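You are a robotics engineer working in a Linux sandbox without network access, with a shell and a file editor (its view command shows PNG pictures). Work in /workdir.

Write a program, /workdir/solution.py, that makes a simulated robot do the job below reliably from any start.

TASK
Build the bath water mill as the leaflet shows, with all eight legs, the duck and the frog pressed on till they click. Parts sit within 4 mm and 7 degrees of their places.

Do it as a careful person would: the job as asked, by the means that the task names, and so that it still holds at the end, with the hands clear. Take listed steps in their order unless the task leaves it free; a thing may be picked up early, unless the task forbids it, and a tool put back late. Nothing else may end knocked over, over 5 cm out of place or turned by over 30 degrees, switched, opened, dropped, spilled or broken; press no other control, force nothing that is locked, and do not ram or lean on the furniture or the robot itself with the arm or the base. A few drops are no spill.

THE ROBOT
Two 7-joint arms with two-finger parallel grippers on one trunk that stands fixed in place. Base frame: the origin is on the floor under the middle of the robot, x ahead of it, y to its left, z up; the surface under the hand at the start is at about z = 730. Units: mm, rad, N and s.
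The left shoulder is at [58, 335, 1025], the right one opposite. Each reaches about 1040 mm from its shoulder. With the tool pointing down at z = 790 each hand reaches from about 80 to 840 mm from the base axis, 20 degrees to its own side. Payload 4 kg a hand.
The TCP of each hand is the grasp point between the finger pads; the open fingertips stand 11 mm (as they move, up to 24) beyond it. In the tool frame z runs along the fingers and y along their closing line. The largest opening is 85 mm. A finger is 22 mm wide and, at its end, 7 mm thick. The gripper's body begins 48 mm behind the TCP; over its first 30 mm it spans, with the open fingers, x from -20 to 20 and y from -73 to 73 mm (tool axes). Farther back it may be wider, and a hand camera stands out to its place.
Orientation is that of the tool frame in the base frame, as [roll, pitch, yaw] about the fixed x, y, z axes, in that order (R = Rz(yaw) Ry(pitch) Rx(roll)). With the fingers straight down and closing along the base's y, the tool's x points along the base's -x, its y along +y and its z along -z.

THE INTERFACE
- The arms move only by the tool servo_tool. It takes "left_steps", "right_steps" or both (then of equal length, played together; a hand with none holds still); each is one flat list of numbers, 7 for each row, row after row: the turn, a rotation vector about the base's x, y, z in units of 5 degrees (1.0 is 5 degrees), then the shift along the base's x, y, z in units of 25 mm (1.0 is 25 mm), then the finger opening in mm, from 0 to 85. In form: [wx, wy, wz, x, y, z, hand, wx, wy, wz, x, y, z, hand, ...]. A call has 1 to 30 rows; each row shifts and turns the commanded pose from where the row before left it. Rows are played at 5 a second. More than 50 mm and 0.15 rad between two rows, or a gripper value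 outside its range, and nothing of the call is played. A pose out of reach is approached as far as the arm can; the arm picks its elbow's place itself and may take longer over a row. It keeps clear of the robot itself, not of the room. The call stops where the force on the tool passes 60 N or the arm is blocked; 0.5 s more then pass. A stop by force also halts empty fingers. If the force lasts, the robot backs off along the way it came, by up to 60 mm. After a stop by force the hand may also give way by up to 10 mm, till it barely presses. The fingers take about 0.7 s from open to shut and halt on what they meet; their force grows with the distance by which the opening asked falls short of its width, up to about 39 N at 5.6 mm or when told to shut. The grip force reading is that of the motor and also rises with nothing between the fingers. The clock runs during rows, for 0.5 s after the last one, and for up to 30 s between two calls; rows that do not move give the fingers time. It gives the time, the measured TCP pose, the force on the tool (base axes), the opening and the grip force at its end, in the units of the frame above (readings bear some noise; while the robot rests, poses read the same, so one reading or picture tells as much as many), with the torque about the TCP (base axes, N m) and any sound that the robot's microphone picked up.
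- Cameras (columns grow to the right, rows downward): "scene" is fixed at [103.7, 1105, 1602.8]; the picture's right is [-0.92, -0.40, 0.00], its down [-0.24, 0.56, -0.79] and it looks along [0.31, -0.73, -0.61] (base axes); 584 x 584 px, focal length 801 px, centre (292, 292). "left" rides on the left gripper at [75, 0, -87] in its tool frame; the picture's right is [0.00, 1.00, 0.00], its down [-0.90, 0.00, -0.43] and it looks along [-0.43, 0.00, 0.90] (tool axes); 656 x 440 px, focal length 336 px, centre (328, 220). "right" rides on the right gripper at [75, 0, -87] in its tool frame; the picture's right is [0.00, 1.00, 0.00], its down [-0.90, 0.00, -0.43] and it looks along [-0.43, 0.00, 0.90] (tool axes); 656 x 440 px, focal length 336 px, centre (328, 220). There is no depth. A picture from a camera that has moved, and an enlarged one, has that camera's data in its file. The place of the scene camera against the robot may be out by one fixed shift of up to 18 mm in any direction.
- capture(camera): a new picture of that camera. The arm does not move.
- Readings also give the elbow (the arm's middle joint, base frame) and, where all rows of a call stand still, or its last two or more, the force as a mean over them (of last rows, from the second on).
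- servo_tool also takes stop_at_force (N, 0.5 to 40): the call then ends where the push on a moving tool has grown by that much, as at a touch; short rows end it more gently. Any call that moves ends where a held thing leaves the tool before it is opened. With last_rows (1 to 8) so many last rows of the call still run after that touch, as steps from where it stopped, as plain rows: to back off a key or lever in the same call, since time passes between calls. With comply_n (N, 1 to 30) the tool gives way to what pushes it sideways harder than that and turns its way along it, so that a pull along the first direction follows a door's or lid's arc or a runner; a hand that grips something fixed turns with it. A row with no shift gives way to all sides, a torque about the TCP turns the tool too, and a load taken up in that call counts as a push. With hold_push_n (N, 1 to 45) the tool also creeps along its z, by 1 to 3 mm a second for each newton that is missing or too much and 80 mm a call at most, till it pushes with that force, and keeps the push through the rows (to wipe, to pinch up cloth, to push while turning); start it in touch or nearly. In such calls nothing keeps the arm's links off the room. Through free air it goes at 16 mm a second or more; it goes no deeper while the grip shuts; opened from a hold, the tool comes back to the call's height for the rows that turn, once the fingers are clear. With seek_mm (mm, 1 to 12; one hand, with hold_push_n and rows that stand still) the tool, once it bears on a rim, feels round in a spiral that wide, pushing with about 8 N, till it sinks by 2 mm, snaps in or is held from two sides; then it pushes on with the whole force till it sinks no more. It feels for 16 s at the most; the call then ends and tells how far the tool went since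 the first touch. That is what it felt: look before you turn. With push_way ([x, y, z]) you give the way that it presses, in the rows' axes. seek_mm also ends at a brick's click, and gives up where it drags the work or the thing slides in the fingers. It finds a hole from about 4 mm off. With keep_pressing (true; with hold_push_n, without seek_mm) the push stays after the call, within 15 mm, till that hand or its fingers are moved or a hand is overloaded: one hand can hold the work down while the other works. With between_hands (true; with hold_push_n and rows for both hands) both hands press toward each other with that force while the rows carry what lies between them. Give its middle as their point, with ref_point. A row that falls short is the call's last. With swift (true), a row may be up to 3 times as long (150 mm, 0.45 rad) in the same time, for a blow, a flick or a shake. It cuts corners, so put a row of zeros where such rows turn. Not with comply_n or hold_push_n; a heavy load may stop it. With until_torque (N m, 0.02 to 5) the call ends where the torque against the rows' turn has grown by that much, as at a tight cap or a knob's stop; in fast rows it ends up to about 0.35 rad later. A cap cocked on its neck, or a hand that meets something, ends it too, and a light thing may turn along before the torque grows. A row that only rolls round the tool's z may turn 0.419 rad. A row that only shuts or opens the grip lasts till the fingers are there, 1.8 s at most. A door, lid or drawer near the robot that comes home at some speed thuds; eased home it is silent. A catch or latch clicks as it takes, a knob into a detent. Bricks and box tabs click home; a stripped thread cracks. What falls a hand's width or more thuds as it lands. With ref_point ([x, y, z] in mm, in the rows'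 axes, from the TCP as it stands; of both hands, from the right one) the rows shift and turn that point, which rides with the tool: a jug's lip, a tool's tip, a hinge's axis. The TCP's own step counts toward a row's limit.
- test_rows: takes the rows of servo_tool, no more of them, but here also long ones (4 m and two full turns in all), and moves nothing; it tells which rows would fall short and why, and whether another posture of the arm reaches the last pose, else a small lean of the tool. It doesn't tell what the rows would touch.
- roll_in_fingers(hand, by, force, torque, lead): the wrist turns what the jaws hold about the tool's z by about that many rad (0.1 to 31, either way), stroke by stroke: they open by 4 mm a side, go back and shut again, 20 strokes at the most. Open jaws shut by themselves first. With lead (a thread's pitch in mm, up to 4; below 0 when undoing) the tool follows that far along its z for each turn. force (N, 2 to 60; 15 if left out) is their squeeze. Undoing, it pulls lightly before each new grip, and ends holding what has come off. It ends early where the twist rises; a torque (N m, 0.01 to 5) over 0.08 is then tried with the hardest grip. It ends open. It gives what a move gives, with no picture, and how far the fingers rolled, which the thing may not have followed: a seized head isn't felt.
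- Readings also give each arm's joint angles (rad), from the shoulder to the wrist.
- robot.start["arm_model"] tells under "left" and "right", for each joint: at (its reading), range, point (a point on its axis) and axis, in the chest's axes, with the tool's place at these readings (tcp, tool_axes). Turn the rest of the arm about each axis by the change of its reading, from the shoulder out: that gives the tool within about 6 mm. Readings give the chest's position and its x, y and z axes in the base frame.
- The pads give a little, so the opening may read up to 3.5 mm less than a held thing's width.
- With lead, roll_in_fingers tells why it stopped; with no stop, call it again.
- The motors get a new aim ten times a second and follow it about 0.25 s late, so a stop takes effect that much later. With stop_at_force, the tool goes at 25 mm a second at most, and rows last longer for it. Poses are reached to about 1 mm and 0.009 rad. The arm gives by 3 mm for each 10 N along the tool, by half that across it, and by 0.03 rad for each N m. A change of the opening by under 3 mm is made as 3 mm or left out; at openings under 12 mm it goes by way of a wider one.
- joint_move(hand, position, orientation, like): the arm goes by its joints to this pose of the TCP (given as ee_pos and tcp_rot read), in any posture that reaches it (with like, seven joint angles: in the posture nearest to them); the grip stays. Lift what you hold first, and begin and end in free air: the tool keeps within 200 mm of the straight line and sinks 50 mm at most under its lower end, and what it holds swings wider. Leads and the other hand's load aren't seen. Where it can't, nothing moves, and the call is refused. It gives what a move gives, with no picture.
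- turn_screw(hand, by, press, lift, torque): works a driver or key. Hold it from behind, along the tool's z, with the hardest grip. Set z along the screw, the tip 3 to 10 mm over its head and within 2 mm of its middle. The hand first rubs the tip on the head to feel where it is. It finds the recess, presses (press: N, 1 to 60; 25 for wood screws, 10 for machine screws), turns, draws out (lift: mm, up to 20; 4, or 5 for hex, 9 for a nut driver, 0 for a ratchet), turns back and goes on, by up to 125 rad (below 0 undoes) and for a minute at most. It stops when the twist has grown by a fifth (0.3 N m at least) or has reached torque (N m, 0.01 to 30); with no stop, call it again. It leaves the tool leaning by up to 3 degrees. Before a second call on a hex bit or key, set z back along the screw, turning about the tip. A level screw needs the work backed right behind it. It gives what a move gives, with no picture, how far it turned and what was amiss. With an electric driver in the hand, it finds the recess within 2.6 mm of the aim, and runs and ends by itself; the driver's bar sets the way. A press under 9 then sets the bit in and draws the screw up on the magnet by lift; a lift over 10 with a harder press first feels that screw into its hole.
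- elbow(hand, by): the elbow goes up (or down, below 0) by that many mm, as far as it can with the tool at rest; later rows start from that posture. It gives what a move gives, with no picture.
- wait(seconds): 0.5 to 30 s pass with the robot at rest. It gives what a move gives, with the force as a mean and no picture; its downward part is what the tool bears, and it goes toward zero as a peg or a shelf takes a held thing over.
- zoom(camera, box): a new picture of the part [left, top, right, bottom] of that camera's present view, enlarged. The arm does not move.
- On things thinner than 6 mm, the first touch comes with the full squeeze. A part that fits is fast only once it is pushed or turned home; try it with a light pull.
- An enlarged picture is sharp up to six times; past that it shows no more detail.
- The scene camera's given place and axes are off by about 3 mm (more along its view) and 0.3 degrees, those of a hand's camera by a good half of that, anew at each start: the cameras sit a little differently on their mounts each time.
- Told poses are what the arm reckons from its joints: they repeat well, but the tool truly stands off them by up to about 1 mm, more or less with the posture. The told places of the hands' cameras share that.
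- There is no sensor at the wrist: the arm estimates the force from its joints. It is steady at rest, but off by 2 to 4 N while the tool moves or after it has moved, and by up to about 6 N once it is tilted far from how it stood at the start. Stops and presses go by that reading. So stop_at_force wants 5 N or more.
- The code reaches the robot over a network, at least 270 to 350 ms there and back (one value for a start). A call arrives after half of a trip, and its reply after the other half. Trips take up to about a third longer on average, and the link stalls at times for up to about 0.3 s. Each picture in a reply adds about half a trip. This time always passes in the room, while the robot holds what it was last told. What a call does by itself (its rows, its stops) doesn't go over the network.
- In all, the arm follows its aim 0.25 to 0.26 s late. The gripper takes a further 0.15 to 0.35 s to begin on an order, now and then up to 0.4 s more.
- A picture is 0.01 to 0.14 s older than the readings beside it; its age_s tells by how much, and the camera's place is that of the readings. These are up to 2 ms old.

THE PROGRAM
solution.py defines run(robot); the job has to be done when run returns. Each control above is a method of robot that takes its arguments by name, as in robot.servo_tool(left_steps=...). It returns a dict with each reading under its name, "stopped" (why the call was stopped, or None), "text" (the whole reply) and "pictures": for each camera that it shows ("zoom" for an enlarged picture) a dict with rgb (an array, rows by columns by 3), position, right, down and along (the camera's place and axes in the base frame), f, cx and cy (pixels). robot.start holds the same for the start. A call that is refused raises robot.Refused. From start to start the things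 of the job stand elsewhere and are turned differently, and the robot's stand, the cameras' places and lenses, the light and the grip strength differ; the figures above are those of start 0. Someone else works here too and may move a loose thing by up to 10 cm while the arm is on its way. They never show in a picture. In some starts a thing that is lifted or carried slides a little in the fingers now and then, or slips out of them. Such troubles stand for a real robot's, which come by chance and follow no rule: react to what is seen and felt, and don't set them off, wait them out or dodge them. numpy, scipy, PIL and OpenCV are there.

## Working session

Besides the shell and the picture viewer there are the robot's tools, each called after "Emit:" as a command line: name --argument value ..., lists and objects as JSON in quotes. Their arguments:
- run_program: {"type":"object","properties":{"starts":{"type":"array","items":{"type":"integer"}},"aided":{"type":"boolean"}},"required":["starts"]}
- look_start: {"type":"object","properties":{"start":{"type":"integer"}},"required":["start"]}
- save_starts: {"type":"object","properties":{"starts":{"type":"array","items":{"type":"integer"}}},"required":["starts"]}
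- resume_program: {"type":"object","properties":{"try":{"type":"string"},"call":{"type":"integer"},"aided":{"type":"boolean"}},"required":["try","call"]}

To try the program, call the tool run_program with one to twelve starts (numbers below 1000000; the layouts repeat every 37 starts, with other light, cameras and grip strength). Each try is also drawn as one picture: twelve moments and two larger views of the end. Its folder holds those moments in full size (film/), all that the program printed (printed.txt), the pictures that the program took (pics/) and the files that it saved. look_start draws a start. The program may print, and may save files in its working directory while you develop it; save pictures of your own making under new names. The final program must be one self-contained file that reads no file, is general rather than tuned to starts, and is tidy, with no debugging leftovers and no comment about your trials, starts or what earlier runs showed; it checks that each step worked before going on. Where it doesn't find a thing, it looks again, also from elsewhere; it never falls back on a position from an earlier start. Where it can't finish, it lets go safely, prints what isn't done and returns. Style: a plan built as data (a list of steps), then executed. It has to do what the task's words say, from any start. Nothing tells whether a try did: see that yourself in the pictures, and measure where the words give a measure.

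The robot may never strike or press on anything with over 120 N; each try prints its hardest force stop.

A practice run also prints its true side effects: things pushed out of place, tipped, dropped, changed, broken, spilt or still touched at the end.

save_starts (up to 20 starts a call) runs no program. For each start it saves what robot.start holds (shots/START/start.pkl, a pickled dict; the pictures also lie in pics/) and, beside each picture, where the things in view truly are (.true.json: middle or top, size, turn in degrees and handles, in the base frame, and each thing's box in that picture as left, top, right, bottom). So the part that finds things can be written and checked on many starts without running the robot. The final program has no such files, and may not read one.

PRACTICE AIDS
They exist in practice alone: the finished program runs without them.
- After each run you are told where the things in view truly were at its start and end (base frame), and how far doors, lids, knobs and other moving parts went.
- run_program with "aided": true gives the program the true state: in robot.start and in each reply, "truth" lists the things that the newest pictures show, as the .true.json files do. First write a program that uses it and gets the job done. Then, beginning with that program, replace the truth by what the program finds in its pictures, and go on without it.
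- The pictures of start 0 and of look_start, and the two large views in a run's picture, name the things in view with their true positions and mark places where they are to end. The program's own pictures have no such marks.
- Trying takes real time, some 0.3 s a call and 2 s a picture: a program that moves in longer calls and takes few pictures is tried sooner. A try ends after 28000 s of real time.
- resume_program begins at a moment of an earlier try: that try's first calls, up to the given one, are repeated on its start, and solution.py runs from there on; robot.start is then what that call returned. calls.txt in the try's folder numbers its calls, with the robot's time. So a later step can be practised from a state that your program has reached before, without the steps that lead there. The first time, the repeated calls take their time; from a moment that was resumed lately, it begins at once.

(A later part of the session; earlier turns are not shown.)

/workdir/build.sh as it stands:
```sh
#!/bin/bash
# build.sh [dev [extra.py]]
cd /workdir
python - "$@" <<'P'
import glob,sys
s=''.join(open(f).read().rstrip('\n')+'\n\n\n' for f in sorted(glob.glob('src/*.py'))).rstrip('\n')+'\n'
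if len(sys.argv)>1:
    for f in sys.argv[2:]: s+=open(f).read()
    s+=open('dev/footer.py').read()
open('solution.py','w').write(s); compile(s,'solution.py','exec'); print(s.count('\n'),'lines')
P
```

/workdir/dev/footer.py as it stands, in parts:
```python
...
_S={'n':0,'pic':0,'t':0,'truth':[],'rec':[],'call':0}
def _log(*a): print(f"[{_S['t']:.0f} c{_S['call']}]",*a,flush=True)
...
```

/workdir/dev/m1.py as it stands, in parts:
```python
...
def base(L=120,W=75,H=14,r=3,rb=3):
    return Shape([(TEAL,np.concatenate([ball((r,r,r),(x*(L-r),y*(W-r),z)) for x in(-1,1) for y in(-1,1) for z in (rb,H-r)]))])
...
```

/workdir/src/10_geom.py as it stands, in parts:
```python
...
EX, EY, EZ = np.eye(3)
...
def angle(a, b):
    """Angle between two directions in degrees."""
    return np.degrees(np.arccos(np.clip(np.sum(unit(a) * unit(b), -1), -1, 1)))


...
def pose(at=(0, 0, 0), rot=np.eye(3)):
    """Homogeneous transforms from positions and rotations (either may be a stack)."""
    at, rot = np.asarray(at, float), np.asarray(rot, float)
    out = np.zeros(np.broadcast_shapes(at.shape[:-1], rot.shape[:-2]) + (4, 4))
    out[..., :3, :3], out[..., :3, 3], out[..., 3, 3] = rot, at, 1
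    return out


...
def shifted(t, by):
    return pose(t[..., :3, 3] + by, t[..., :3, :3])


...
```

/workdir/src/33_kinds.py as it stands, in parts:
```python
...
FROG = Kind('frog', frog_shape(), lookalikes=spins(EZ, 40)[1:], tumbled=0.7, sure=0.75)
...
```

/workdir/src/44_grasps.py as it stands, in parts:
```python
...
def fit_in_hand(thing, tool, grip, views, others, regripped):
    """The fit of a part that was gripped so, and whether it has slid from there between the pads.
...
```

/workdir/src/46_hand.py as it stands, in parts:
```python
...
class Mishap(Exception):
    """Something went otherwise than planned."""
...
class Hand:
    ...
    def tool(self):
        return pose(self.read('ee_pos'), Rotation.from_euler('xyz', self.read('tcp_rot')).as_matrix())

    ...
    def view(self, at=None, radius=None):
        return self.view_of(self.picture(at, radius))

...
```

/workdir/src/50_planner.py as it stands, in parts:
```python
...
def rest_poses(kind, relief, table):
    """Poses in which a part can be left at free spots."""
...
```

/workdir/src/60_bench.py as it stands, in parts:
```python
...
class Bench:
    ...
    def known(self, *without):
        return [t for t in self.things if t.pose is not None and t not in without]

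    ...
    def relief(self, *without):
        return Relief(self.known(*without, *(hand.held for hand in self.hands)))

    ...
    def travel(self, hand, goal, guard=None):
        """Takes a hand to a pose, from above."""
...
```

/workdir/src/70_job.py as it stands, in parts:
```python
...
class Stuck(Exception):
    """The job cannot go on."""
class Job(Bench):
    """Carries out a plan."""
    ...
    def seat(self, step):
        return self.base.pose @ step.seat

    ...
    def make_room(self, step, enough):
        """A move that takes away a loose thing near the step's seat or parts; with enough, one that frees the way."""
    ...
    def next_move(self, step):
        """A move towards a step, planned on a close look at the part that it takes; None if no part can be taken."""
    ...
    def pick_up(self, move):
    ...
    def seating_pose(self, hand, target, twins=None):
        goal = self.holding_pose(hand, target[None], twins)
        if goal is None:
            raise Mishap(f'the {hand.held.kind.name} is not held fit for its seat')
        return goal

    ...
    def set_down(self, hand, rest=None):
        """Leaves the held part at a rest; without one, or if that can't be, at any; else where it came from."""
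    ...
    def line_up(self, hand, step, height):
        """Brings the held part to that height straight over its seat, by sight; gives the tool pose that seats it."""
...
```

View /workdir/tmp/a.png

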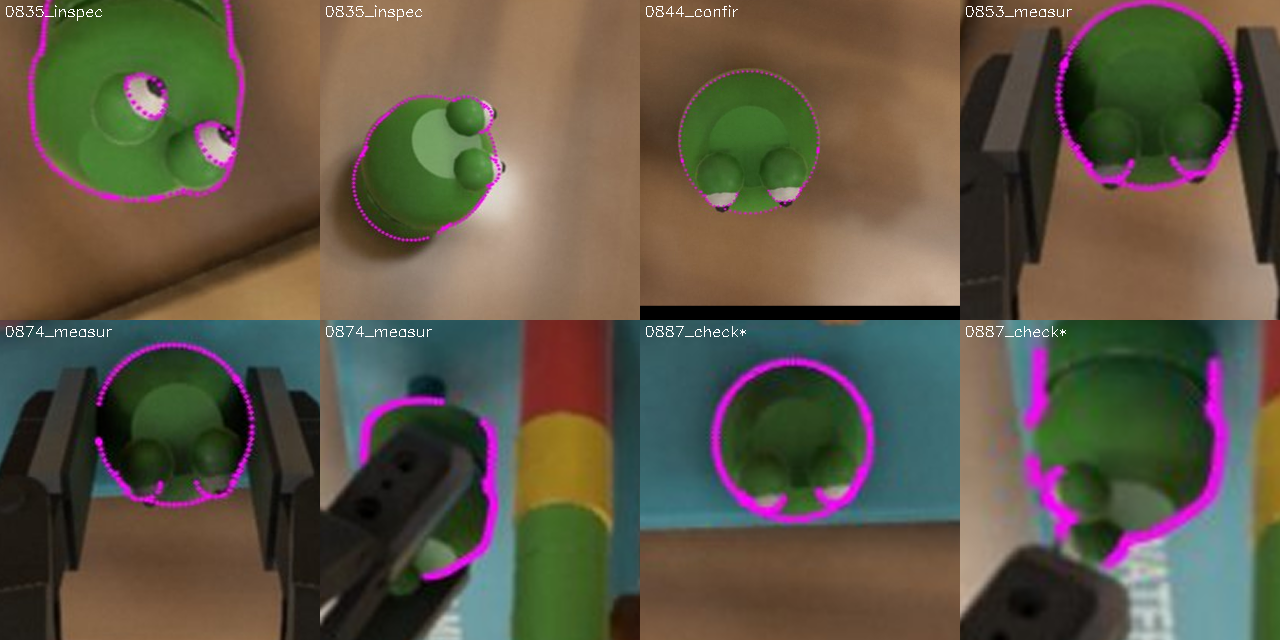

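```bash
cd /workdir; sed -n 1,246p src/30_vision.py
```

```text
# ---------------------------------------------------------------- pictures

WOOD_RGB = np.array([132.0, 98.0, 69.0])
HUES = [  # colour, hue from, hue to, least saturation
    (WOOD, 12, 31, 0.25), (TAN, 31, 42, 0.33), (RED, -4, 12, 0.4), (PINK, -50, -4, 0.2), (ORANGE, 13, 31, 0.67),
    (YELLOW, 37, 62, 0.67), (YELLOW, 41.5, 62, 0.52), (YELLOW, 43, 55, 0.43), (GREEN, 68, 145, 0.25),
    (TEAL, 168, 203, 0.25), (BLUE, 207, 250, 0.28), (RUST, 12, 20, 0.58)]
PAINTS = (RED, PINK, ORANGE, YELLOW, GREEN, TEAL, BLUE, RUST)
PASSES_FOR = np.eye(13, dtype=bool)  # rust is red that mirrors the wood, or orange in the shade
PASSES_FOR[RUST, [RED, ORANGE]] = True
MOUNT = pose((75, 0, -87.3), np.array([[0, 1, 0], [-0.9026, 0, -0.4304], [-0.4304, 0, 0.9026]]).T)
Silhouette = namedtuple('Silhouette', 'colour corners normals offsets box faces')
Fit = namedtuple('Fit', 'pose share count drifts doubts', defaults=((), ()))


def wood_gain(pictures):
    """Channel gains that give the table top its usual colour."""
    rgb = np.concatenate([cv2.blur(p['rgb'], (5, 5))[::4, ::4].reshape(-1, 3) for p in pictures]).astype('f4')
    h, s, v = cv2.cvtColor(rgb[None] / 255, cv2.COLOR_RGB2HSV)[0].T
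    wood = (h > 10) & (h < 48) & (s > 0.25) & (s < 0.67) & (v > 0.15)
    if wood.sum() < 200:
        return np.ones(3)
    return WOOD_RGB / rgb[wood & (h < np.percentile(h[wood], 70))].mean(0)


def camera_of(picture):
    return pose(picture['position'], np.array([picture[k] for k in ('right', 'down', 'along')], float).T)


class View:
    """One picture with its camera, and a colour class for each pixel. DARK means hidden, as by a finger."""

    def __init__(self, picture, camera, gain, dark=0.5):
        self.camera, self.f, self.centre = camera, picture['f'], np.array([picture['cx'], picture['cy']]) - 0.5
        self.rgb = cv2.GaussianBlur(picture['rgb'].astype('f4') * gain.astype('f4'), (0, 0), 0.7)
        self.size = np.array(self.rgb.shape[1::-1])
        h, s, v = cv2.split(cv2.cvtColor(self.rgb / 255, cv2.COLOR_RGB2HSV))
        h = (h + 90) % 360 - 90
        label = np.zeros(h.shape, 'u1')
        for colour, low, high, least in HUES:
            label[(h >= low) & (h < high) & (s > least)] = colour
        label[(s < 0.24) & (v > 0.5)] = WHITE
        grey = ((s < 0.3) & (v < dark) & ~np.isin(label, PAINTS)) | (v < 0.06)
        label[cv2.morphologyEx(grey.astype('u1'), cv2.MORPH_OPEN, np.ones((5, 5), 'u1')) > 0] = DARK
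        self.label = np.pad(label, 1, constant_values=DARK)
        self.known, self.hands, self.doubt = {}, [], None

    def shift(self, by):
        self.camera, self.known = shifted(self.camera, by), {}

    def pixels(self, local):
        return local[..., :2] * (self.f / np.maximum(local[..., 2:], 1e-3)) + self.centre

    def classes(self, uv):
        i = np.clip(uv + 1.5, 0, self.size + 1).astype(int)
        return self.label[i[..., 1], i[..., 0]]

    def at(self, points):
        return self.classes(self.pixels(apply(inverse(self.camera), points)))

    def covers(self, things):
        """The silhouettes of the hands and of these things, which may hide others."""
        keys = [(id(t.shape), t.pose.tobytes()) for t in things]
        for key, thing in zip(keys, things):
                self.known[key] = silhouettes(thing.shape.solids, thing.pose, self)
        return self.hands + [s for key in keys for s in self.known[key]]


def before_camera(local, near=15.0):
    """Cuts a convex solid at the camera's near plane."""
    front = local[:, 2] > near
    if front.all() or not front.any():
        return local[front]
    a, b = local[front][:, None], local[~front][None]
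    cut = a + (b - a) * (a[..., 2:] - near) / (a[..., 2:] - b[..., 2:])
    return np.concatenate([local[front], cut.reshape(-1, 3)])


def silhouette(view, colour, local, faces=None):
    """A convex solid's outline: its corners (camera frame) and the outward normals and offsets of its sides."""
    uv = view.pixels(local)
    order = cv2.convexHull(uv.astype('f4'), returnPoints=False)[:, 0]
    side = uv[np.roll(order, -1)] - uv[order]
    normals = unit(side[:, ::-1] * (1, -1))
    return Silhouette(colour, local[order], normals, np.sum(normals * uv[order], 1), (uv.min(0), uv.max(0)), faces)


def silhouettes(solids, where, view):
    to_camera, found = inverse(view.camera) @ where, []
    for part in solids:
        part = moved(part, to_camera)
        local = before_camera(part.corners)
        if len(local) > 2:
            found.append(silhouette(view, part.colour, local, part.planes[part.planes[:, 3] > 0]))
    return [s for s in found if (s.box[1] > 0).all() and (s.box[0] < view.size).all()]


def along(outer, spacing):
    """Evenly spaced points on a silhouette, with its normals there."""
    side = np.roll(outer.corners, -1, 0) - outer.corners
    length = np.linalg.norm(side, axis=1) + 1e-9
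    ends = np.cumsum(length)
    at = np.arange(spacing / 2, ends[-1], spacing)
    i = np.searchsorted(ends, at)
    return outer.corners[i] + side[i] * (1 - (ends[i] - at) / length[i])[:, None], outer.normals[i]


def uncovered(view, local, normal, colours, covers, alike=True):
    """Which outline points are neither behind a cover nor (with alike) against one of their own colour."""
    uv = view.pixels(local) + 2 * normal
    keep = np.all((uv > 5) & (uv < view.size - 6), 1)
    keep &= (view.classes(uv + normal) != DARK) | ((colours == WHITE) & (view.classes(uv - 5 * normal) != DARK))
    if not covers:
        return keep
    boxes = np.array([c.box for c in covers])
    near = np.all((uv > boxes[:, :1] - 2) & (uv < boxes[:, 1:] + 2), -1)
    for k in np.flatnonzero((near & keep).any(1)):
        cover, test = covers[k], np.flatnonzero(near[k] & keep)
        outside = (uv[test] @ cover.normals.T - cover.offsets).max(1, initial=-1)
        same = (colours[test] == abs(cover.colour)) & alike
        keep[test[same & (outside < 0)]] = False
        test = test[~same & (outside < 1)]
        if len(test):
            keep[test] = (local[test] @ cover.faces[:, :3].T + cover.faces[:, 3]).max(1, initial=-9) > -0.3
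    return keep


def outline(shape, where, view, covers=()):
    """The visible points of a shape's outline: camera-frame points, outward normals in the picture, colours."""
    spacing = np.clip(shape.reach / 22, 1.2, 3.0)
    own = silhouettes(shape.solids, where, view)
    found = [(*along(s, spacing), s.colour) for s in own if s.colour > 0]
    if not found:
        return np.zeros((0, 3)), np.zeros((0, 2)), np.zeros(0, int)
    local, normal = np.concatenate([f[0] for f in found]), np.concatenate([f[1] for f in found])
    colours = np.concatenate([np.full(len(f[0]), f[2]) for f in found])
    covers = own + list(covers)
    keep = uncovered(view, local, normal, colours, covers)
    pieces = [(local[keep], normal[keep], colours[keep])]
    to_camera = inverse(view.camera) @ where
    for colour, top, bottom in shape.holes:
        top, bottom = apply(to_camera, top), apply(to_camera, bottom)
        if min(top[:, 2].min(), bottom[:, 2].min()) > 15:
            rim, out = along(silhouette(view, colour, top), spacing / 2)
            far = silhouette(view, colour, bottom)
            colours = np.full(len(rim), colour)
            keep = ((view.pixels(rim) - 2 * out) @ far.normals.T - far.offsets).max(1) < -2
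            keep &= uncovered(view, rim, -out, colours, covers, alike=False)
            pieces.append((rim[keep], -out[keep], colours[keep]))
    return [np.concatenate(column) for column in zip(*pieces)]


def find_edges(view, uv, normal, colours, reach):
    """How many pixels outward the colour's edge lies from each point (NaN: none within reach)."""
    t = np.arange(-reach - 3, reach + 4)
    seen = view.classes(uv[:, None] + t[:, None] * normal[:, None])
    inside = np.cumsum(PASSES_FOR[seen, colours[:, None]], 1)
    inside = np.pad(inside, ((0, 0), (1, 0)))
    step = (2 * inside[:, 3:-3] - inside[:, :-6] - inside[:, 6:]) / 3
    at = t[2:-3] + 0.5
    best = np.argmax(np.where(step > 0.6, step - 0.6 * np.abs(at) / reach, -9), 1)
    rows = np.arange(len(uv))
    valid = (step[rows, best] > 0.6) & ((seen[rows, best + 5] != DARK) | (colours == WHITE))
    fine = at[best][:, None] + np.arange(-3, 3.1, 0.5)
    spots = (uv[:, None] + fine[..., None] * normal[:, None]).astype('f4')
    rgb = cv2.remap(view.rgb, spots[..., 0], spots[..., 1], cv2.INTER_LINEAR, borderMode=cv2.BORDER_REPLICATE)
    way = unit(rgb[:, :2].mean(1) - rgb[:, -2:].mean(1))
    slope = np.maximum(np.sum((rgb[:, :-2] - rgb[:, 2:]) * way[:, None], -1), 0)
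    slope = np.maximum(slope - 0.35 * slope.max(1, keepdims=True), 0) + 1e-6
    return np.where(valid, np.sum(slope * fine[:, 1:-1], 1) / slope.sum(1), np.nan)


def edge_terms(shape, where, view, covers, reach_mm):
    """The outline's misses in mm, their derivatives by a turn and a shift, pixel sizes, and its point count."""
    local, normal, colours = outline(shape, where, view, covers)
    if len(local) == 0:
        return np.zeros(0), np.zeros((0, 6)), np.zeros(0), 0
    scale = local[:, 2] / view.f
    reach = int(np.clip(reach_mm / np.median(scale), 2.5, 70))
    miss = find_edges(view, view.pixels(local), normal, colours, reach) * scale
    ok = ~np.isnan(miss)
    local, normal = local[ok], normal[ok]
    way = np.c_[normal, -np.sum(normal * local[:, :2], 1) / local[:, 2]] @ view.camera[:3, :3].T
    arm = apply(view.camera, local) - point(where, shape.middle)
    return miss[ok], np.c_[np.cross(arm, way), way], scale[ok], len(ok)


COARSE = (9, 6, 4, 2.5, 1.5, 1, 0.8)
FREE = (30, 30, 30, 30, 30, 30)
LEVEL = (0.5, 0.5, 30, 30, 30, 30)
FLAT = (0.1, 0.1, 20, 30, 30, 0.3)


def fit(shape, start, views, others=(), spread=FREE, reaches=COARSE, axes=np.eye(3), slack=0.8, depth=0.012):
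    """Moves a shape until its outline lies on its colours' edges; tells which share of the outline then does.

    spread: how far (degrees about, mm along the axes) it is expected to be from the start.
    reaches: within how many mm each round looks for the edges.
    slack, depth: how far each view may be out, in mm (unless it has a doubt of its own) and along its sight, as a
    share of the distance. These drifts are estimated along with the pose; doubts are their covariances.
    """
    where, axes = start, np.kron(np.eye(2), axes)
    stiff = axes @ np.diag(1 / (np.array(spread) * np.repeat([np.pi / 180, 1], 3)) ** 2) @ axes.T
    covers = [v.covers(others) for v in views]
    sights = [depth * (point(start, shape.middle) - v.camera[:3, 3]) for v in views]
    firm = [np.linalg.inv((mm ** 2 * np.eye(3) if v.doubt is None else v.doubt) + np.outer(s, s))
            for v, s, mm in zip(views, sights, np.broadcast_to(slack, len(views)))]
    drifts = np.zeros((len(views), 3))
    for reach in reaches:
        terms = [edge_terms(shape, shifted(where, d), v, c, reach) for v, c, d in zip(views, covers, drifts)]
        terms = [(miss + slope[:, 3:] @ d, slope, scale, n) for (miss, slope, scale, n), d in zip(terms, drifts)]
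        off = np.r_[log_rot(start[:3, :3] @ where[:3, :3].T), point(start, shape.middle) - point(where, shape.middle)]
        move = np.zeros(6)
        for band in (1.0, 0.25, 0.1):
            lhs, rhs, parts = stiff, stiff @ off, []
            for (miss, slope, scale, _), drift, hold in zip(terms, drifts, firm):
                rest = miss - slope @ move - slope[:, 3:] @ drift
                noise = 0.5 * scale + 0.06
                weight = 1 / (1 + (rest / np.maximum(band * reach, noise)) ** 2) ** 2
                weight /= 4 * noise ** 2 + (0.4 * max(reach - 1.5, 0)) ** 2
                h, g = slope.T @ (slope * weight[:, None]), slope.T @ (weight * miss)
                give = np.linalg.inv(h[3:, 3:] + hold)
                lhs, rhs = lhs + h - h[:, 3:] @ give @ h[3:], rhs + g - h[:, 3:] @ give @ g[3:]
                parts.append((give, h, g))
            move = np.linalg.solve(lhs, rhs)
            drifts = [give @ (g[3:] - h[3:] @ move) for give, h, g in parts]
        where = shifted(turned(where, exp_rot(move[:3]), point(where, shape.middle)), move[3:])
    hits = sum(np.sum(np.abs(miss - slope @ move - slope[:, 3:] @ d) < np.maximum(0.6, 0.9 * scale))
               for (miss, slope, scale, _), d in zip(terms, drifts))
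    count = sum(t[3] for t in terms)
    return Fit(where, hits / (count + 5), count, drifts, [give for give, _, _ in parts])


def camera_mount(picture):
    """Where a hand camera truly sits in the tool frame, from how it sees its own open finger pads."""
    solids = []
    for side in (-1, 1):
        solids += [(DARK, pad_corners((side * 42.5, side * 49), 10.7) + (0.3, 0, 0)),
                   (-DARK, grid((-10, 10), (side * 46.5, side * 57.5), (-45, 6))),
                   (-DARK, grid((-20, 20), (side * 38.5, side * 57.5), (-45, -24)))]
    found = fit(Shape(solids), pose(), [View(picture, MOUNT, wood_gain([picture]), dark=0.58)],
                spread=(0.01, 0.01, 0.01, 3, 3, 3), reaches=(5, 3, 2, 1, 0.8, 0.8), slack=0.01, depth=0)
    return shifted(MOUNT, -found.pose[:3, 3])
```

```bash
cd /workdir; cat > tmp/frog.py <<'E'
def _fy(tag,T):
    t=[x for x in _S['truth'] if 'frog' in x['name']]
    hd=np.degrees(np.arctan2(T[1,0],T[0,0]))+90
    if t:
        _log(f"FROG {tag} {(hd-t[0]['yaw']+180)%360-180:.1f} tilt {t[0].get('tilt')} {angle(T[:3,2],EZ):.0f}")
        _S['rec'][-1]['true']=t[0]; _S['rec'][-1]['why']=tag
def _zm(s,hand,tag):
    t=hand.held; v=hand.view(t.middle,32)
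    f,slid=fit_in_hand(t,hand.tool,hand.first_grip,[v],s.known(t),False)
    _S['rec'][-1]['tool']=hand.tool; _fy(tag+'-kept',t.pose); _fy(tag+'-zoom',f.pose)
_cf=Job.confirm
def _cf2(s,h,t):
    _cf(s,h,t); _fy('confirm',t.pose)
Job.confirm=_cf2
def _frog(s,step):
    R=_S.setdefault('rng',np.random.default_rng(int(abs(s.base.pose[:2,3].sum()*1000))))
    _S['k']=_S.get('k',0)+1
    if _S['k']>6: raise Stuck('enough')
    step=[x for x in s.plan if x.kind is FROG][0]
    move=s.next_move(step)
    if not move: move=s.make_room(step,False)
    if not move: raise Mishap('no move')
    hand=move.hand; s.pick_up(move)
    if move.rest is not None: return s.set_down(hand,move.rest)
    t=hand.held
    _zm(s,hand,'lift'); _fy('first',hand.tool@hand.first_grip)
    s.travel(hand, shifted(s.seating_pose(hand, s.seat(step)), 29 * EZ), guard=10)
    s.line_up(hand,step,15); _zm(s,hand,'seat')
    rests=rest_poses(FROG,s.relief(),s.table); rests=rests[rests[:,2,2]>.99]
    s.set_down(hand,rests[R.integers(len(rests))])
Job.advance=_frog
E
./build.sh dev tmp/frog.py
```

```text
2262 lines
```

Emit:
run_program --starts '[12,17,18,21,22,25]' --aided true

```text
start 12: the program ran to its end; ended at 673 s after 336 calls; force stops 0; side effects: none; picture: runs/041_start12/film.png
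truly, at the start (base frame, mm): water mill base middle [512.0, -66.0, 744.0], turned -85.0 degrees; yellow notched beam middle [610.0, 220.0, 755.0], turned -90.0 degrees; yellow notched beam middle [682.0, 153.0, 755.0], turned 89.0 degrees; orange paddle wheel middle [600.0, -277.0, 774.0], turned -90.0 degrees; pink paddle wheel middle [600.0, -384.0, 774.0], turned -90.0 degrees; white mill deck middle [705.0, -360.0, 764.0], turned -90.0 degrees; blue mill hopper middle [440.0, -240.0, 764.0], turned -89.0 degrees; blue mill hopper middle [477.0, -360.0, 766.0], turned -90.0 degrees; red mill leg middle [515.0, 294.0, 748.0], turned 35.0 degrees; green mill leg middle [399.0, 293.0, 741.0], turned -13.0 degrees; red mill leg middle [462.0, 193.0, 749.0], turned 1.0 degrees; green mill leg middle [407.0, 418.0, 741.0], turned -36.0 degrees; red mill leg middle [515.0, 186.0, 749.0], turned -27.0 degrees; green mill leg middle [543.0, 232.0, 749.0], turned 95.0 degrees; red mill leg middle [459.0, 139.0, 748.0], turned 55.0 degrees; green mill leg middle [540.0, 136.0, 768.0], turned -90.0 degrees
truly, at the end (base frame, mm): water mill base middle [512.0, -66.0, 744.0], turned -85.0 degrees; yellow notched beam middle [610.0, 220.0, 755.0], turned -90.0 degrees; yellow notched beam middle [682.0, 153.0, 755.0], turned 89.0 degrees; orange paddle wheel middle [600.0, -277.0, 774.0], turned -90.0 degrees; pink paddle wheel middle [600.0, -384.0, 774.0], turned -90.0 degrees; white mill deck middle [705.0, -360.0, 764.0], turned -90.0 degrees; blue mill hopper middle [440.0, -240.0, 764.0], turned -89.0 degrees; blue mill hopper middle [477.0, -360.0, 766.0], turned -90.0 degrees; red mill leg middle [515.0, 294.0, 748.0], turned 35.0 degrees; green mill leg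 middle [399.0, 293.0, 741.0], turned -13.0 degrees; red mill leg middle [462.0, 193.0, 749.0], turned 1.0 degrees; green mill leg middle [407.0, 418.0, 741.0], turned -36.0 degrees; red mill leg middle [515.0, 186.0, 749.0], turned -27.0 degrees; green mill leg middle [543.0, 232.0, 749.0], turned 95.0 degrees; red mill leg middle [459.0, 139.0, 748.0], turned 55.0 degrees; green mill leg middle [540.0, 136.0, 768.0], turned -90.0 degrees
0 done; Step 2: the frog slipped out. Stopped: enough. [673 c336] END real 480

start 17: the program ran to its end; ended at 698 s after 313 calls; force stops 0; side effects: none; picture: runs/041_start17/film.png
truly, at the start (base frame, mm): water mill base middle [482.0, 37.0, 744.0], turned 165.0 degrees; yellow notched beam middle [517.0, 331.0, 755.0], turned -90.0 degrees; yellow notched beam middle [582.0, 331.0, 755.0], turned -90.0 degrees; orange paddle wheel middle [500.0, -166.0, 774.0], turned -80.0 degrees; pink paddle wheel middle [519.0, -271.0, 774.0], turned -80.0 degrees; white mill deck middle [618.0, -229.0, 764.0], turned -80.0 degrees; blue mill hopper middle [347.0, -185.0, 764.0], turned 9.0 degrees; blue mill hopper middle [394.0, -269.0, 766.0], turned -80.0 degrees; red mill leg middle [398.0, 291.0, 748.0], turned 107.0 degrees; green mill leg middle [458.0, 321.0, 749.0], turned -114.0 degrees; red mill leg middle [349.0, 387.0, 746.0], turned -80.0 degrees; green mill leg middle [457.0, 530.0, 741.0], turned 43.0 degrees; red mill leg middle [523.0, 497.0, 741.0], turned -155.0 degrees; green mill leg middle [447.0, 303.0, 768.0], turned -90.0 degrees; red mill leg middle [410.0, 223.0, 749.0], turned -38.0 degrees; green mill leg middle [501.0, 192.0, 745.0], turned -30.0 degrees
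truly, at the end (base frame, mm): water mill base middle [482.0, 37.0, 744.0], turned 165.0 degrees; yellow notched beam middle [517.0, 331.0, 755.0], turned -90.0 degrees; yellow notched beam middle [582.0, 331.0, 755.0], turned -90.0 degrees; orange paddle wheel middle [500.0, -166.0, 774.0], turned -80.0 degrees; pink paddle wheel middle [519.0, -271.0, 774.0], turned -80.0 degrees; white mill deck middle [618.0, -229.0, 764.0], turned -80.0 degrees; blue mill hopper middle [347.0, -185.0, 764.0], turned 9.0 degrees; blue mill hopper middle [394.0, -269.0, 766.0], turned -80.0 degrees; red mill leg middle [398.0, 291.0, 748.0], turned 107.0 degrees; green mill leg middle [458.0, 321.0, 749.0], turned -114.0 degrees; red mill leg middle [349.0, 387.0, 746.0], turned -80.0 degrees; green mill leg middle [457.0, 530.0, 741.0], turned 43.0 degrees; red mill leg middle [523.0, 497.0, 741.0], turned -155.0 degrees; green mill leg middle [447.0, 303.0, 768.0], turned -90.0 degrees; red mill leg middle [410.0, 223.0, 749.0], turned -38.0 degrees; green mill leg middle [501.0, 192.0, 745.0], turned -30.0 degrees
0 done; Stopped: enough. [698 c313] END real 480

start 18: the program ran to its end; ended at 567 s after 294 calls; force stops 0; side effects: none; picture: runs/041_start18/film.png
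truly, at the start (base frame, mm): water mill base middle [565.0, 30.0, 744.0], turned -90.0 degrees; yellow notched beam middle [560.0, 320.0, 755.0], turned -90.0 degrees; yellow notched beam middle [625.0, 320.0, 755.0], turned -90.0 degrees; orange paddle wheel middle [559.0, -171.0, 774.0], turned -87.0 degrees; pink paddle wheel middle [522.0, -289.0, 773.0], turned 4.0 degrees; white mill deck middle [704.0, -329.0, 760.0], turned 80.0 degrees; blue mill hopper middle [405.0, -114.0, 756.0], turned -85.0 degrees; blue mill hopper middle [412.0, -273.0, 764.0], turned -7.0 degrees; red mill leg middle [412.0, 293.0, 748.0], turned -53.0 degrees; green mill leg middle [405.0, 457.0, 740.0], turned 64.0 degrees; red mill leg middle [495.0, 465.0, 743.0], turned 177.0 degrees; green mill leg middle [467.0, 370.0, 748.0], turned 21.0 degrees; red mill leg middle [548.0, 489.0, 741.0], turned 140.0 degrees; green mill leg middle [521.0, 264.0, 748.0], turned -6.0 degrees; red mill leg middle [610.0, 181.0, 740.0], turned 7.0 degrees; green mill leg middle [403.0, 177.0, 740.0], turned 155.0 degrees
truly, at the end (base frame, mm): water mill base middle [565.0, 30.0, 744.0], turned -90.0 degrees; yellow notched beam middle [560.0, 320.0, 755.0], turned -90.0 degrees; yellow notched beam middle [625.0, 320.0, 755.0], turned -90.0 degrees; orange paddle wheel middle [559.0, -171.0, 774.0], turned -87.0 degrees; pink paddle wheel middle [522.0, -289.0, 773.0], turned 4.0 degrees; white mill deck middle [704.0, -329.0, 760.0], turned 80.0 degrees; blue mill hopper middle [405.0, -114.0, 756.0], turned -85.0 degrees; blue mill hopper middle [412.0, -273.0, 764.0], turned -7.0 degrees; red mill leg middle [412.0, 293.0, 748.0], turned -53.0 degrees; green mill leg middle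 [405.0, 457.0, 740.0], turned 64.0 degrees; red mill leg middle [495.0, 465.0, 743.0], turned 177.0 degrees; green mill leg middle [467.0, 370.0, 748.0], turned 21.0 degrees; red mill leg middle [548.0, 489.0, 741.0], turned 140.0 degrees; green mill leg middle [521.0, 264.0, 748.0], turned -6.0 degrees; red mill leg middle [610.0, 181.0, 740.0], turned 7.0 degrees; green mill leg middle [403.0, 177.0, 740.0], turned 155.0 degrees
0 done; Stopped: enough. [567 c294] END real 443

start 21: the program ran to its end; ended at 746 s after 361 calls; force stops 0; side effects: none; picture: runs/041_start21/film.png
truly, at the start (base frame, mm): water mill base middle [430.0, 100.0, 744.0], turned -5.0 degrees; yellow notched beam middle [499.0, 381.0, 755.0], turned -86.0 degrees; yellow notched beam middle [567.0, 334.0, 755.0], turned 87.0 degrees; orange paddle wheel middle [493.0, -121.0, 774.0], turned -88.0 degrees; pink paddle wheel middle [497.0, -228.0, 774.0], turned -88.0 degrees; white mill deck middle [601.0, -199.0, 764.0], turned -88.0 degrees; blue mill hopper middle [410.0, -142.0, 755.0], turned 50.0 degrees; blue mill hopper middle [373.0, -209.0, 766.0], turned -88.0 degrees; red mill leg middle [304.0, 569.0, 741.0], turned 131.0 degrees; green mill leg middle [438.0, 437.0, 748.0], turned 61.0 degrees; red mill leg middle [446.0, 370.0, 748.0], turned -87.0 degrees; green mill leg middle [410.0, 521.0, 740.0], turned 94.0 degrees; red mill leg middle [354.0, 353.0, 748.0], turned 35.0 degrees; green mill leg middle [431.0, 348.0, 768.0], turned -85.0 degrees; red mill leg middle [337.0, 294.0, 746.0], turned 113.0 degrees; green mill leg middle [432.0, 256.0, 748.0], turned 37.0 degrees
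truly, at the end (base frame, mm): water mill base middle [430.0, 100.0, 744.0], turned -5.0 degrees; yellow notched beam middle [499.0, 381.0, 755.0], turned -86.0 degrees; yellow notched beam middle [567.0, 334.0, 755.0], turned 87.0 degrees; orange paddle wheel middle [493.0, -121.0, 774.0], turned -88.0 degrees; pink paddle wheel middle [497.0, -228.0, 774.0], turned -88.0 degrees; white mill deck middle [601.0, -199.0, 764.0], turned -88.0 degrees; blue mill hopper middle [410.0, -142.0, 755.0], turned 50.0 degrees; blue mill hopper middle [373.0, -209.0, 766.0], turned -88.0 degrees; red mill leg middle [304.0, 569.0, 741.0], turned 131.0 degrees; green mill leg middle [438.0, 437.0, 748.0], turned 61.0 degrees; red mill leg middle [446.0, 370.0, 748.0], turned -87.0 degrees; green mill leg middle [410.0, 521.0, 740.0], turned 94.0 degrees; red mill leg middle [354.0, 353.0, 748.0], turned 35.0 degrees; green mill leg middle [431.0, 348.0, 768.0], turned -85.0 degrees; red mill leg middle [337.0, 294.0, 746.0], turned 113.0 degrees; green mill leg middle [432.0, 256.0, 748.0], turned 37.0 degrees
0 done; Stopped: enough. [746 c361] END real 503

start 22: the program ran to its end; ended at 560 s after 318 calls; force stops 0; side effects: none; picture: runs/041_start22/film.png
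truly, at the start (base frame, mm): water mill base middle [526.0, 96.0, 744.0], turned -154.0 degrees; yellow notched beam middle [510.0, 370.0, 755.0], turned -90.0 degrees; yellow notched beam middle [575.0, 370.0, 755.0], turned -90.0 degrees; orange paddle wheel middle [500.0, -127.0, 774.0], turned -90.0 degrees; pink paddle wheel middle [500.0, -234.0, 774.0], turned -90.0 degrees; white mill deck middle [605.0, -210.0, 764.0], turned -90.0 degrees; blue mill hopper middle [387.0, -80.0, 764.0], turned 7.0 degrees; blue mill hopper middle [341.0, -237.0, 764.0], turned -55.0 degrees; red mill leg middle [483.0, 512.0, 740.0], turned -2.0 degrees; green mill leg middle [539.0, 510.0, 745.0], turned 149.0 degrees; red mill leg middle [367.0, 426.0, 748.0], turned 137.0 degrees; green mill leg middle [365.0, 472.0, 749.0], turned -21.0 degrees; red mill leg middle [417.0, 483.0, 749.0], turned -81.0 degrees; green mill leg middle [478.0, 344.0, 748.0], turned -9.0 degrees; red mill leg middle [318.0, 386.0, 740.0], turned 110.0 degrees; green mill leg middle [342.0, 243.0, 740.0], turned -174.0 degrees
truly, at the end (base frame, mm): water mill base middle [526.0, 96.0, 744.0], turned -154.0 degrees; yellow notched beam middle [510.0, 370.0, 755.0], turned -90.0 degrees; yellow notched beam middle [575.0, 370.0, 755.0], turned -90.0 degrees; orange paddle wheel middle [500.0, -127.0, 774.0], turned -90.0 degrees; pink paddle wheel middle [500.0, -234.0, 774.0], turned -90.0 degrees; white mill deck middle [605.0, -210.0, 764.0], turned -90.0 degrees; blue mill hopper middle [387.0, -80.0, 764.0], turned 7.0 degrees; blue mill hopper middle [341.0, -237.0, 764.0], turned -55.0 degrees; red mill leg middle [483.0, 512.0, 740.0], turned -2.0 degrees; green mill leg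 middle [539.0, 510.0, 745.0], turned 149.0 degrees; red mill leg middle [367.0, 426.0, 748.0], turned 137.0 degrees; green mill leg middle [365.0, 472.0, 749.0], turned -21.0 degrees; red mill leg middle [417.0, 483.0, 749.0], turned -81.0 degrees; green mill leg middle [478.0, 344.0, 748.0], turned -9.0 degrees; red mill leg middle [318.0, 386.0, 740.0], turned 110.0 degrees; green mill leg middle [342.0, 243.0, 740.0], turned -174.0 degrees
0 done; Stopped: enough. [560 c318] END real 452

start 25: the program ran to its end; ended at 586 s after 300 calls; force stops 0; side effects: none; picture: runs/041_start25/film.png
truly, at the start (base frame, mm): water mill base middle [572.0, 8.0, 744.0], turned 166.0 degrees; yellow notched beam middle [617.0, 269.0, 755.0], turned -91.0 degrees; yellow notched beam middle [660.0, 321.0, 755.0], turned 85.0 degrees; orange paddle wheel middle [615.0, -237.0, 774.0], turned -94.0 degrees; pink paddle wheel middle [561.0, -333.0, 774.0], turned 85.0 degrees; white mill deck middle [735.0, -310.0, 764.0], turned -90.0 degrees; blue mill hopper middle [488.0, -144.0, 747.0], turned -44.0 degrees; blue mill hopper middle [456.0, -310.0, 764.0], turned -155.0 degrees; red mill leg middle [554.0, 380.0, 748.0], turned 38.0 degrees; green mill leg middle [567.0, 425.0, 740.0], turned 114.0 degrees; red mill leg middle [467.0, 318.0, 748.0], turned -161.0 degrees; green mill leg middle [569.0, 328.0, 748.0], turned 62.0 degrees; red mill leg middle [493.0, 419.0, 743.0], turned 176.0 degrees; green mill leg middle [606.0, 417.0, 740.0], turned -54.0 degrees; red mill leg middle [523.0, 108.0, 740.0], turned -104.0 degrees; green mill leg middle [434.0, 227.0, 740.0], turned -80.0 degrees
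truly, at the end (base frame, mm): water mill base middle [572.0, 8.0, 744.0], turned 166.0 degrees; yellow notched beam middle [617.0, 269.0, 755.0], turned -91.0 degrees; yellow notched beam middle [660.0, 321.0, 755.0], turned 85.0 degrees; orange paddle wheel middle [615.0, -237.0, 774.0], turned -94.0 degrees; pink paddle wheel middle [561.0, -333.0, 774.0], turned 85.0 degrees; white mill deck middle [735.0, -310.0, 764.0], turned -90.0 degrees; blue mill hopper middle [488.0, -144.0, 747.0], turned -44.0 degrees; blue mill hopper middle [456.0, -310.0, 764.0], turned -155.0 degrees; red mill leg middle [554.0, 380.0, 748.0], turned 38.0 degrees; green mill leg middle [567.0, 425.0, 740.0], turned 114.0 degrees; red mill leg middle [467.0, 318.0, 748.0], turned -161.0 degrees; green mill leg middle [569.0, 328.0, 748.0], turned 62.0 degrees; red mill leg middle [493.0, 419.0, 743.0], turned 176.0 degrees; green mill leg middle [606.0, 417.0, 740.0], turned -54.0 degrees; red mill leg middle [523.0, 108.0, 740.0], turned -104.0 degrees; green mill leg middle [434.0, 227.0, 740.0], turned -80.0 degrees
0 done; Stopped: enough. [586 c300] END real 478
```

```bash
cd /workdir && grep -h FROG runs/041_start*/log.txt; ls runs | tail -20; cat tmp/frog.py
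```

```text
039_start5
039_start8
040_start296
040_start298
040_start299
040_start301
040_start302
040_start304
040_start305
040_start307
040_start308
040_start310
040_start311
040_start312
041_start12
041_start17
041_start18
041_start21
041_start22
041_start25
def _fy(tag,T):
    t=[x for x in _S['truth'] if 'frog' in x['name']]
    hd=np.degrees(np.arctan2(T[1,0],T[0,0]))+90
    if t:
        _log(f"FROG {tag} {(hd-t[0]['yaw']+180)%360-180:.1f} tilt {t[0].get('tilt')} {angle(T[:3,2],EZ):.0f}")
        _S['rec'][-1]['true']=t[0]; _S['rec'][-1]['why']=tag
def _zm(s,hand,tag):
    t=hand.held; v=hand.view(t.middle,32)
    f,slid=fit_in_hand(t,hand.tool,hand.first_grip,[v],s.known(t),False)
    _S['rec'][-1]['tool']=hand.tool; _fy(tag+'-kept',t.pose); _fy(tag+'-zoom',f.pose)
_cf=Job.confirm
def _cf2(s,h,t):
    _cf(s,h,t); _fy('confirm',t.pose)
Job.confirm=_cf2
def _frog(s,step):
    R=_S.setdefault('rng',np.random.default_rng(int(abs(s.base.pose[:2,3].sum()*1000))))
    _S['k']=_S.get('k',0)+1
    if _S['k']>6: raise Stuck('enough')
    step=[x for x in s.plan if x.kind is FROG][0]
    move=s.next_move(step)
    if not move: move=s.make_room(step,False)
    if not move: raise Mishap('no move')
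    hand=move.hand; s.pick_up(move)
    if move.rest is not None: return s.set_down(hand,move.rest)
    t=hand.held
    _zm(s,hand,'lift'); _fy('first',hand.tool@hand.first_grip)
    s.travel(hand, shifted(s.seating_pose(hand, s.seat(step)), 29 * EZ), guard=10)
    s.line_up(hand,step,15); _zm(s,hand,'seat')
    rests=rest_poses(FROG,s.relief(),s.table); rests=rests[rests[:,2,2]>.99]
    s.set_down(hand,rests[R.integers(len(rests))])
Job.advance=_frog
```

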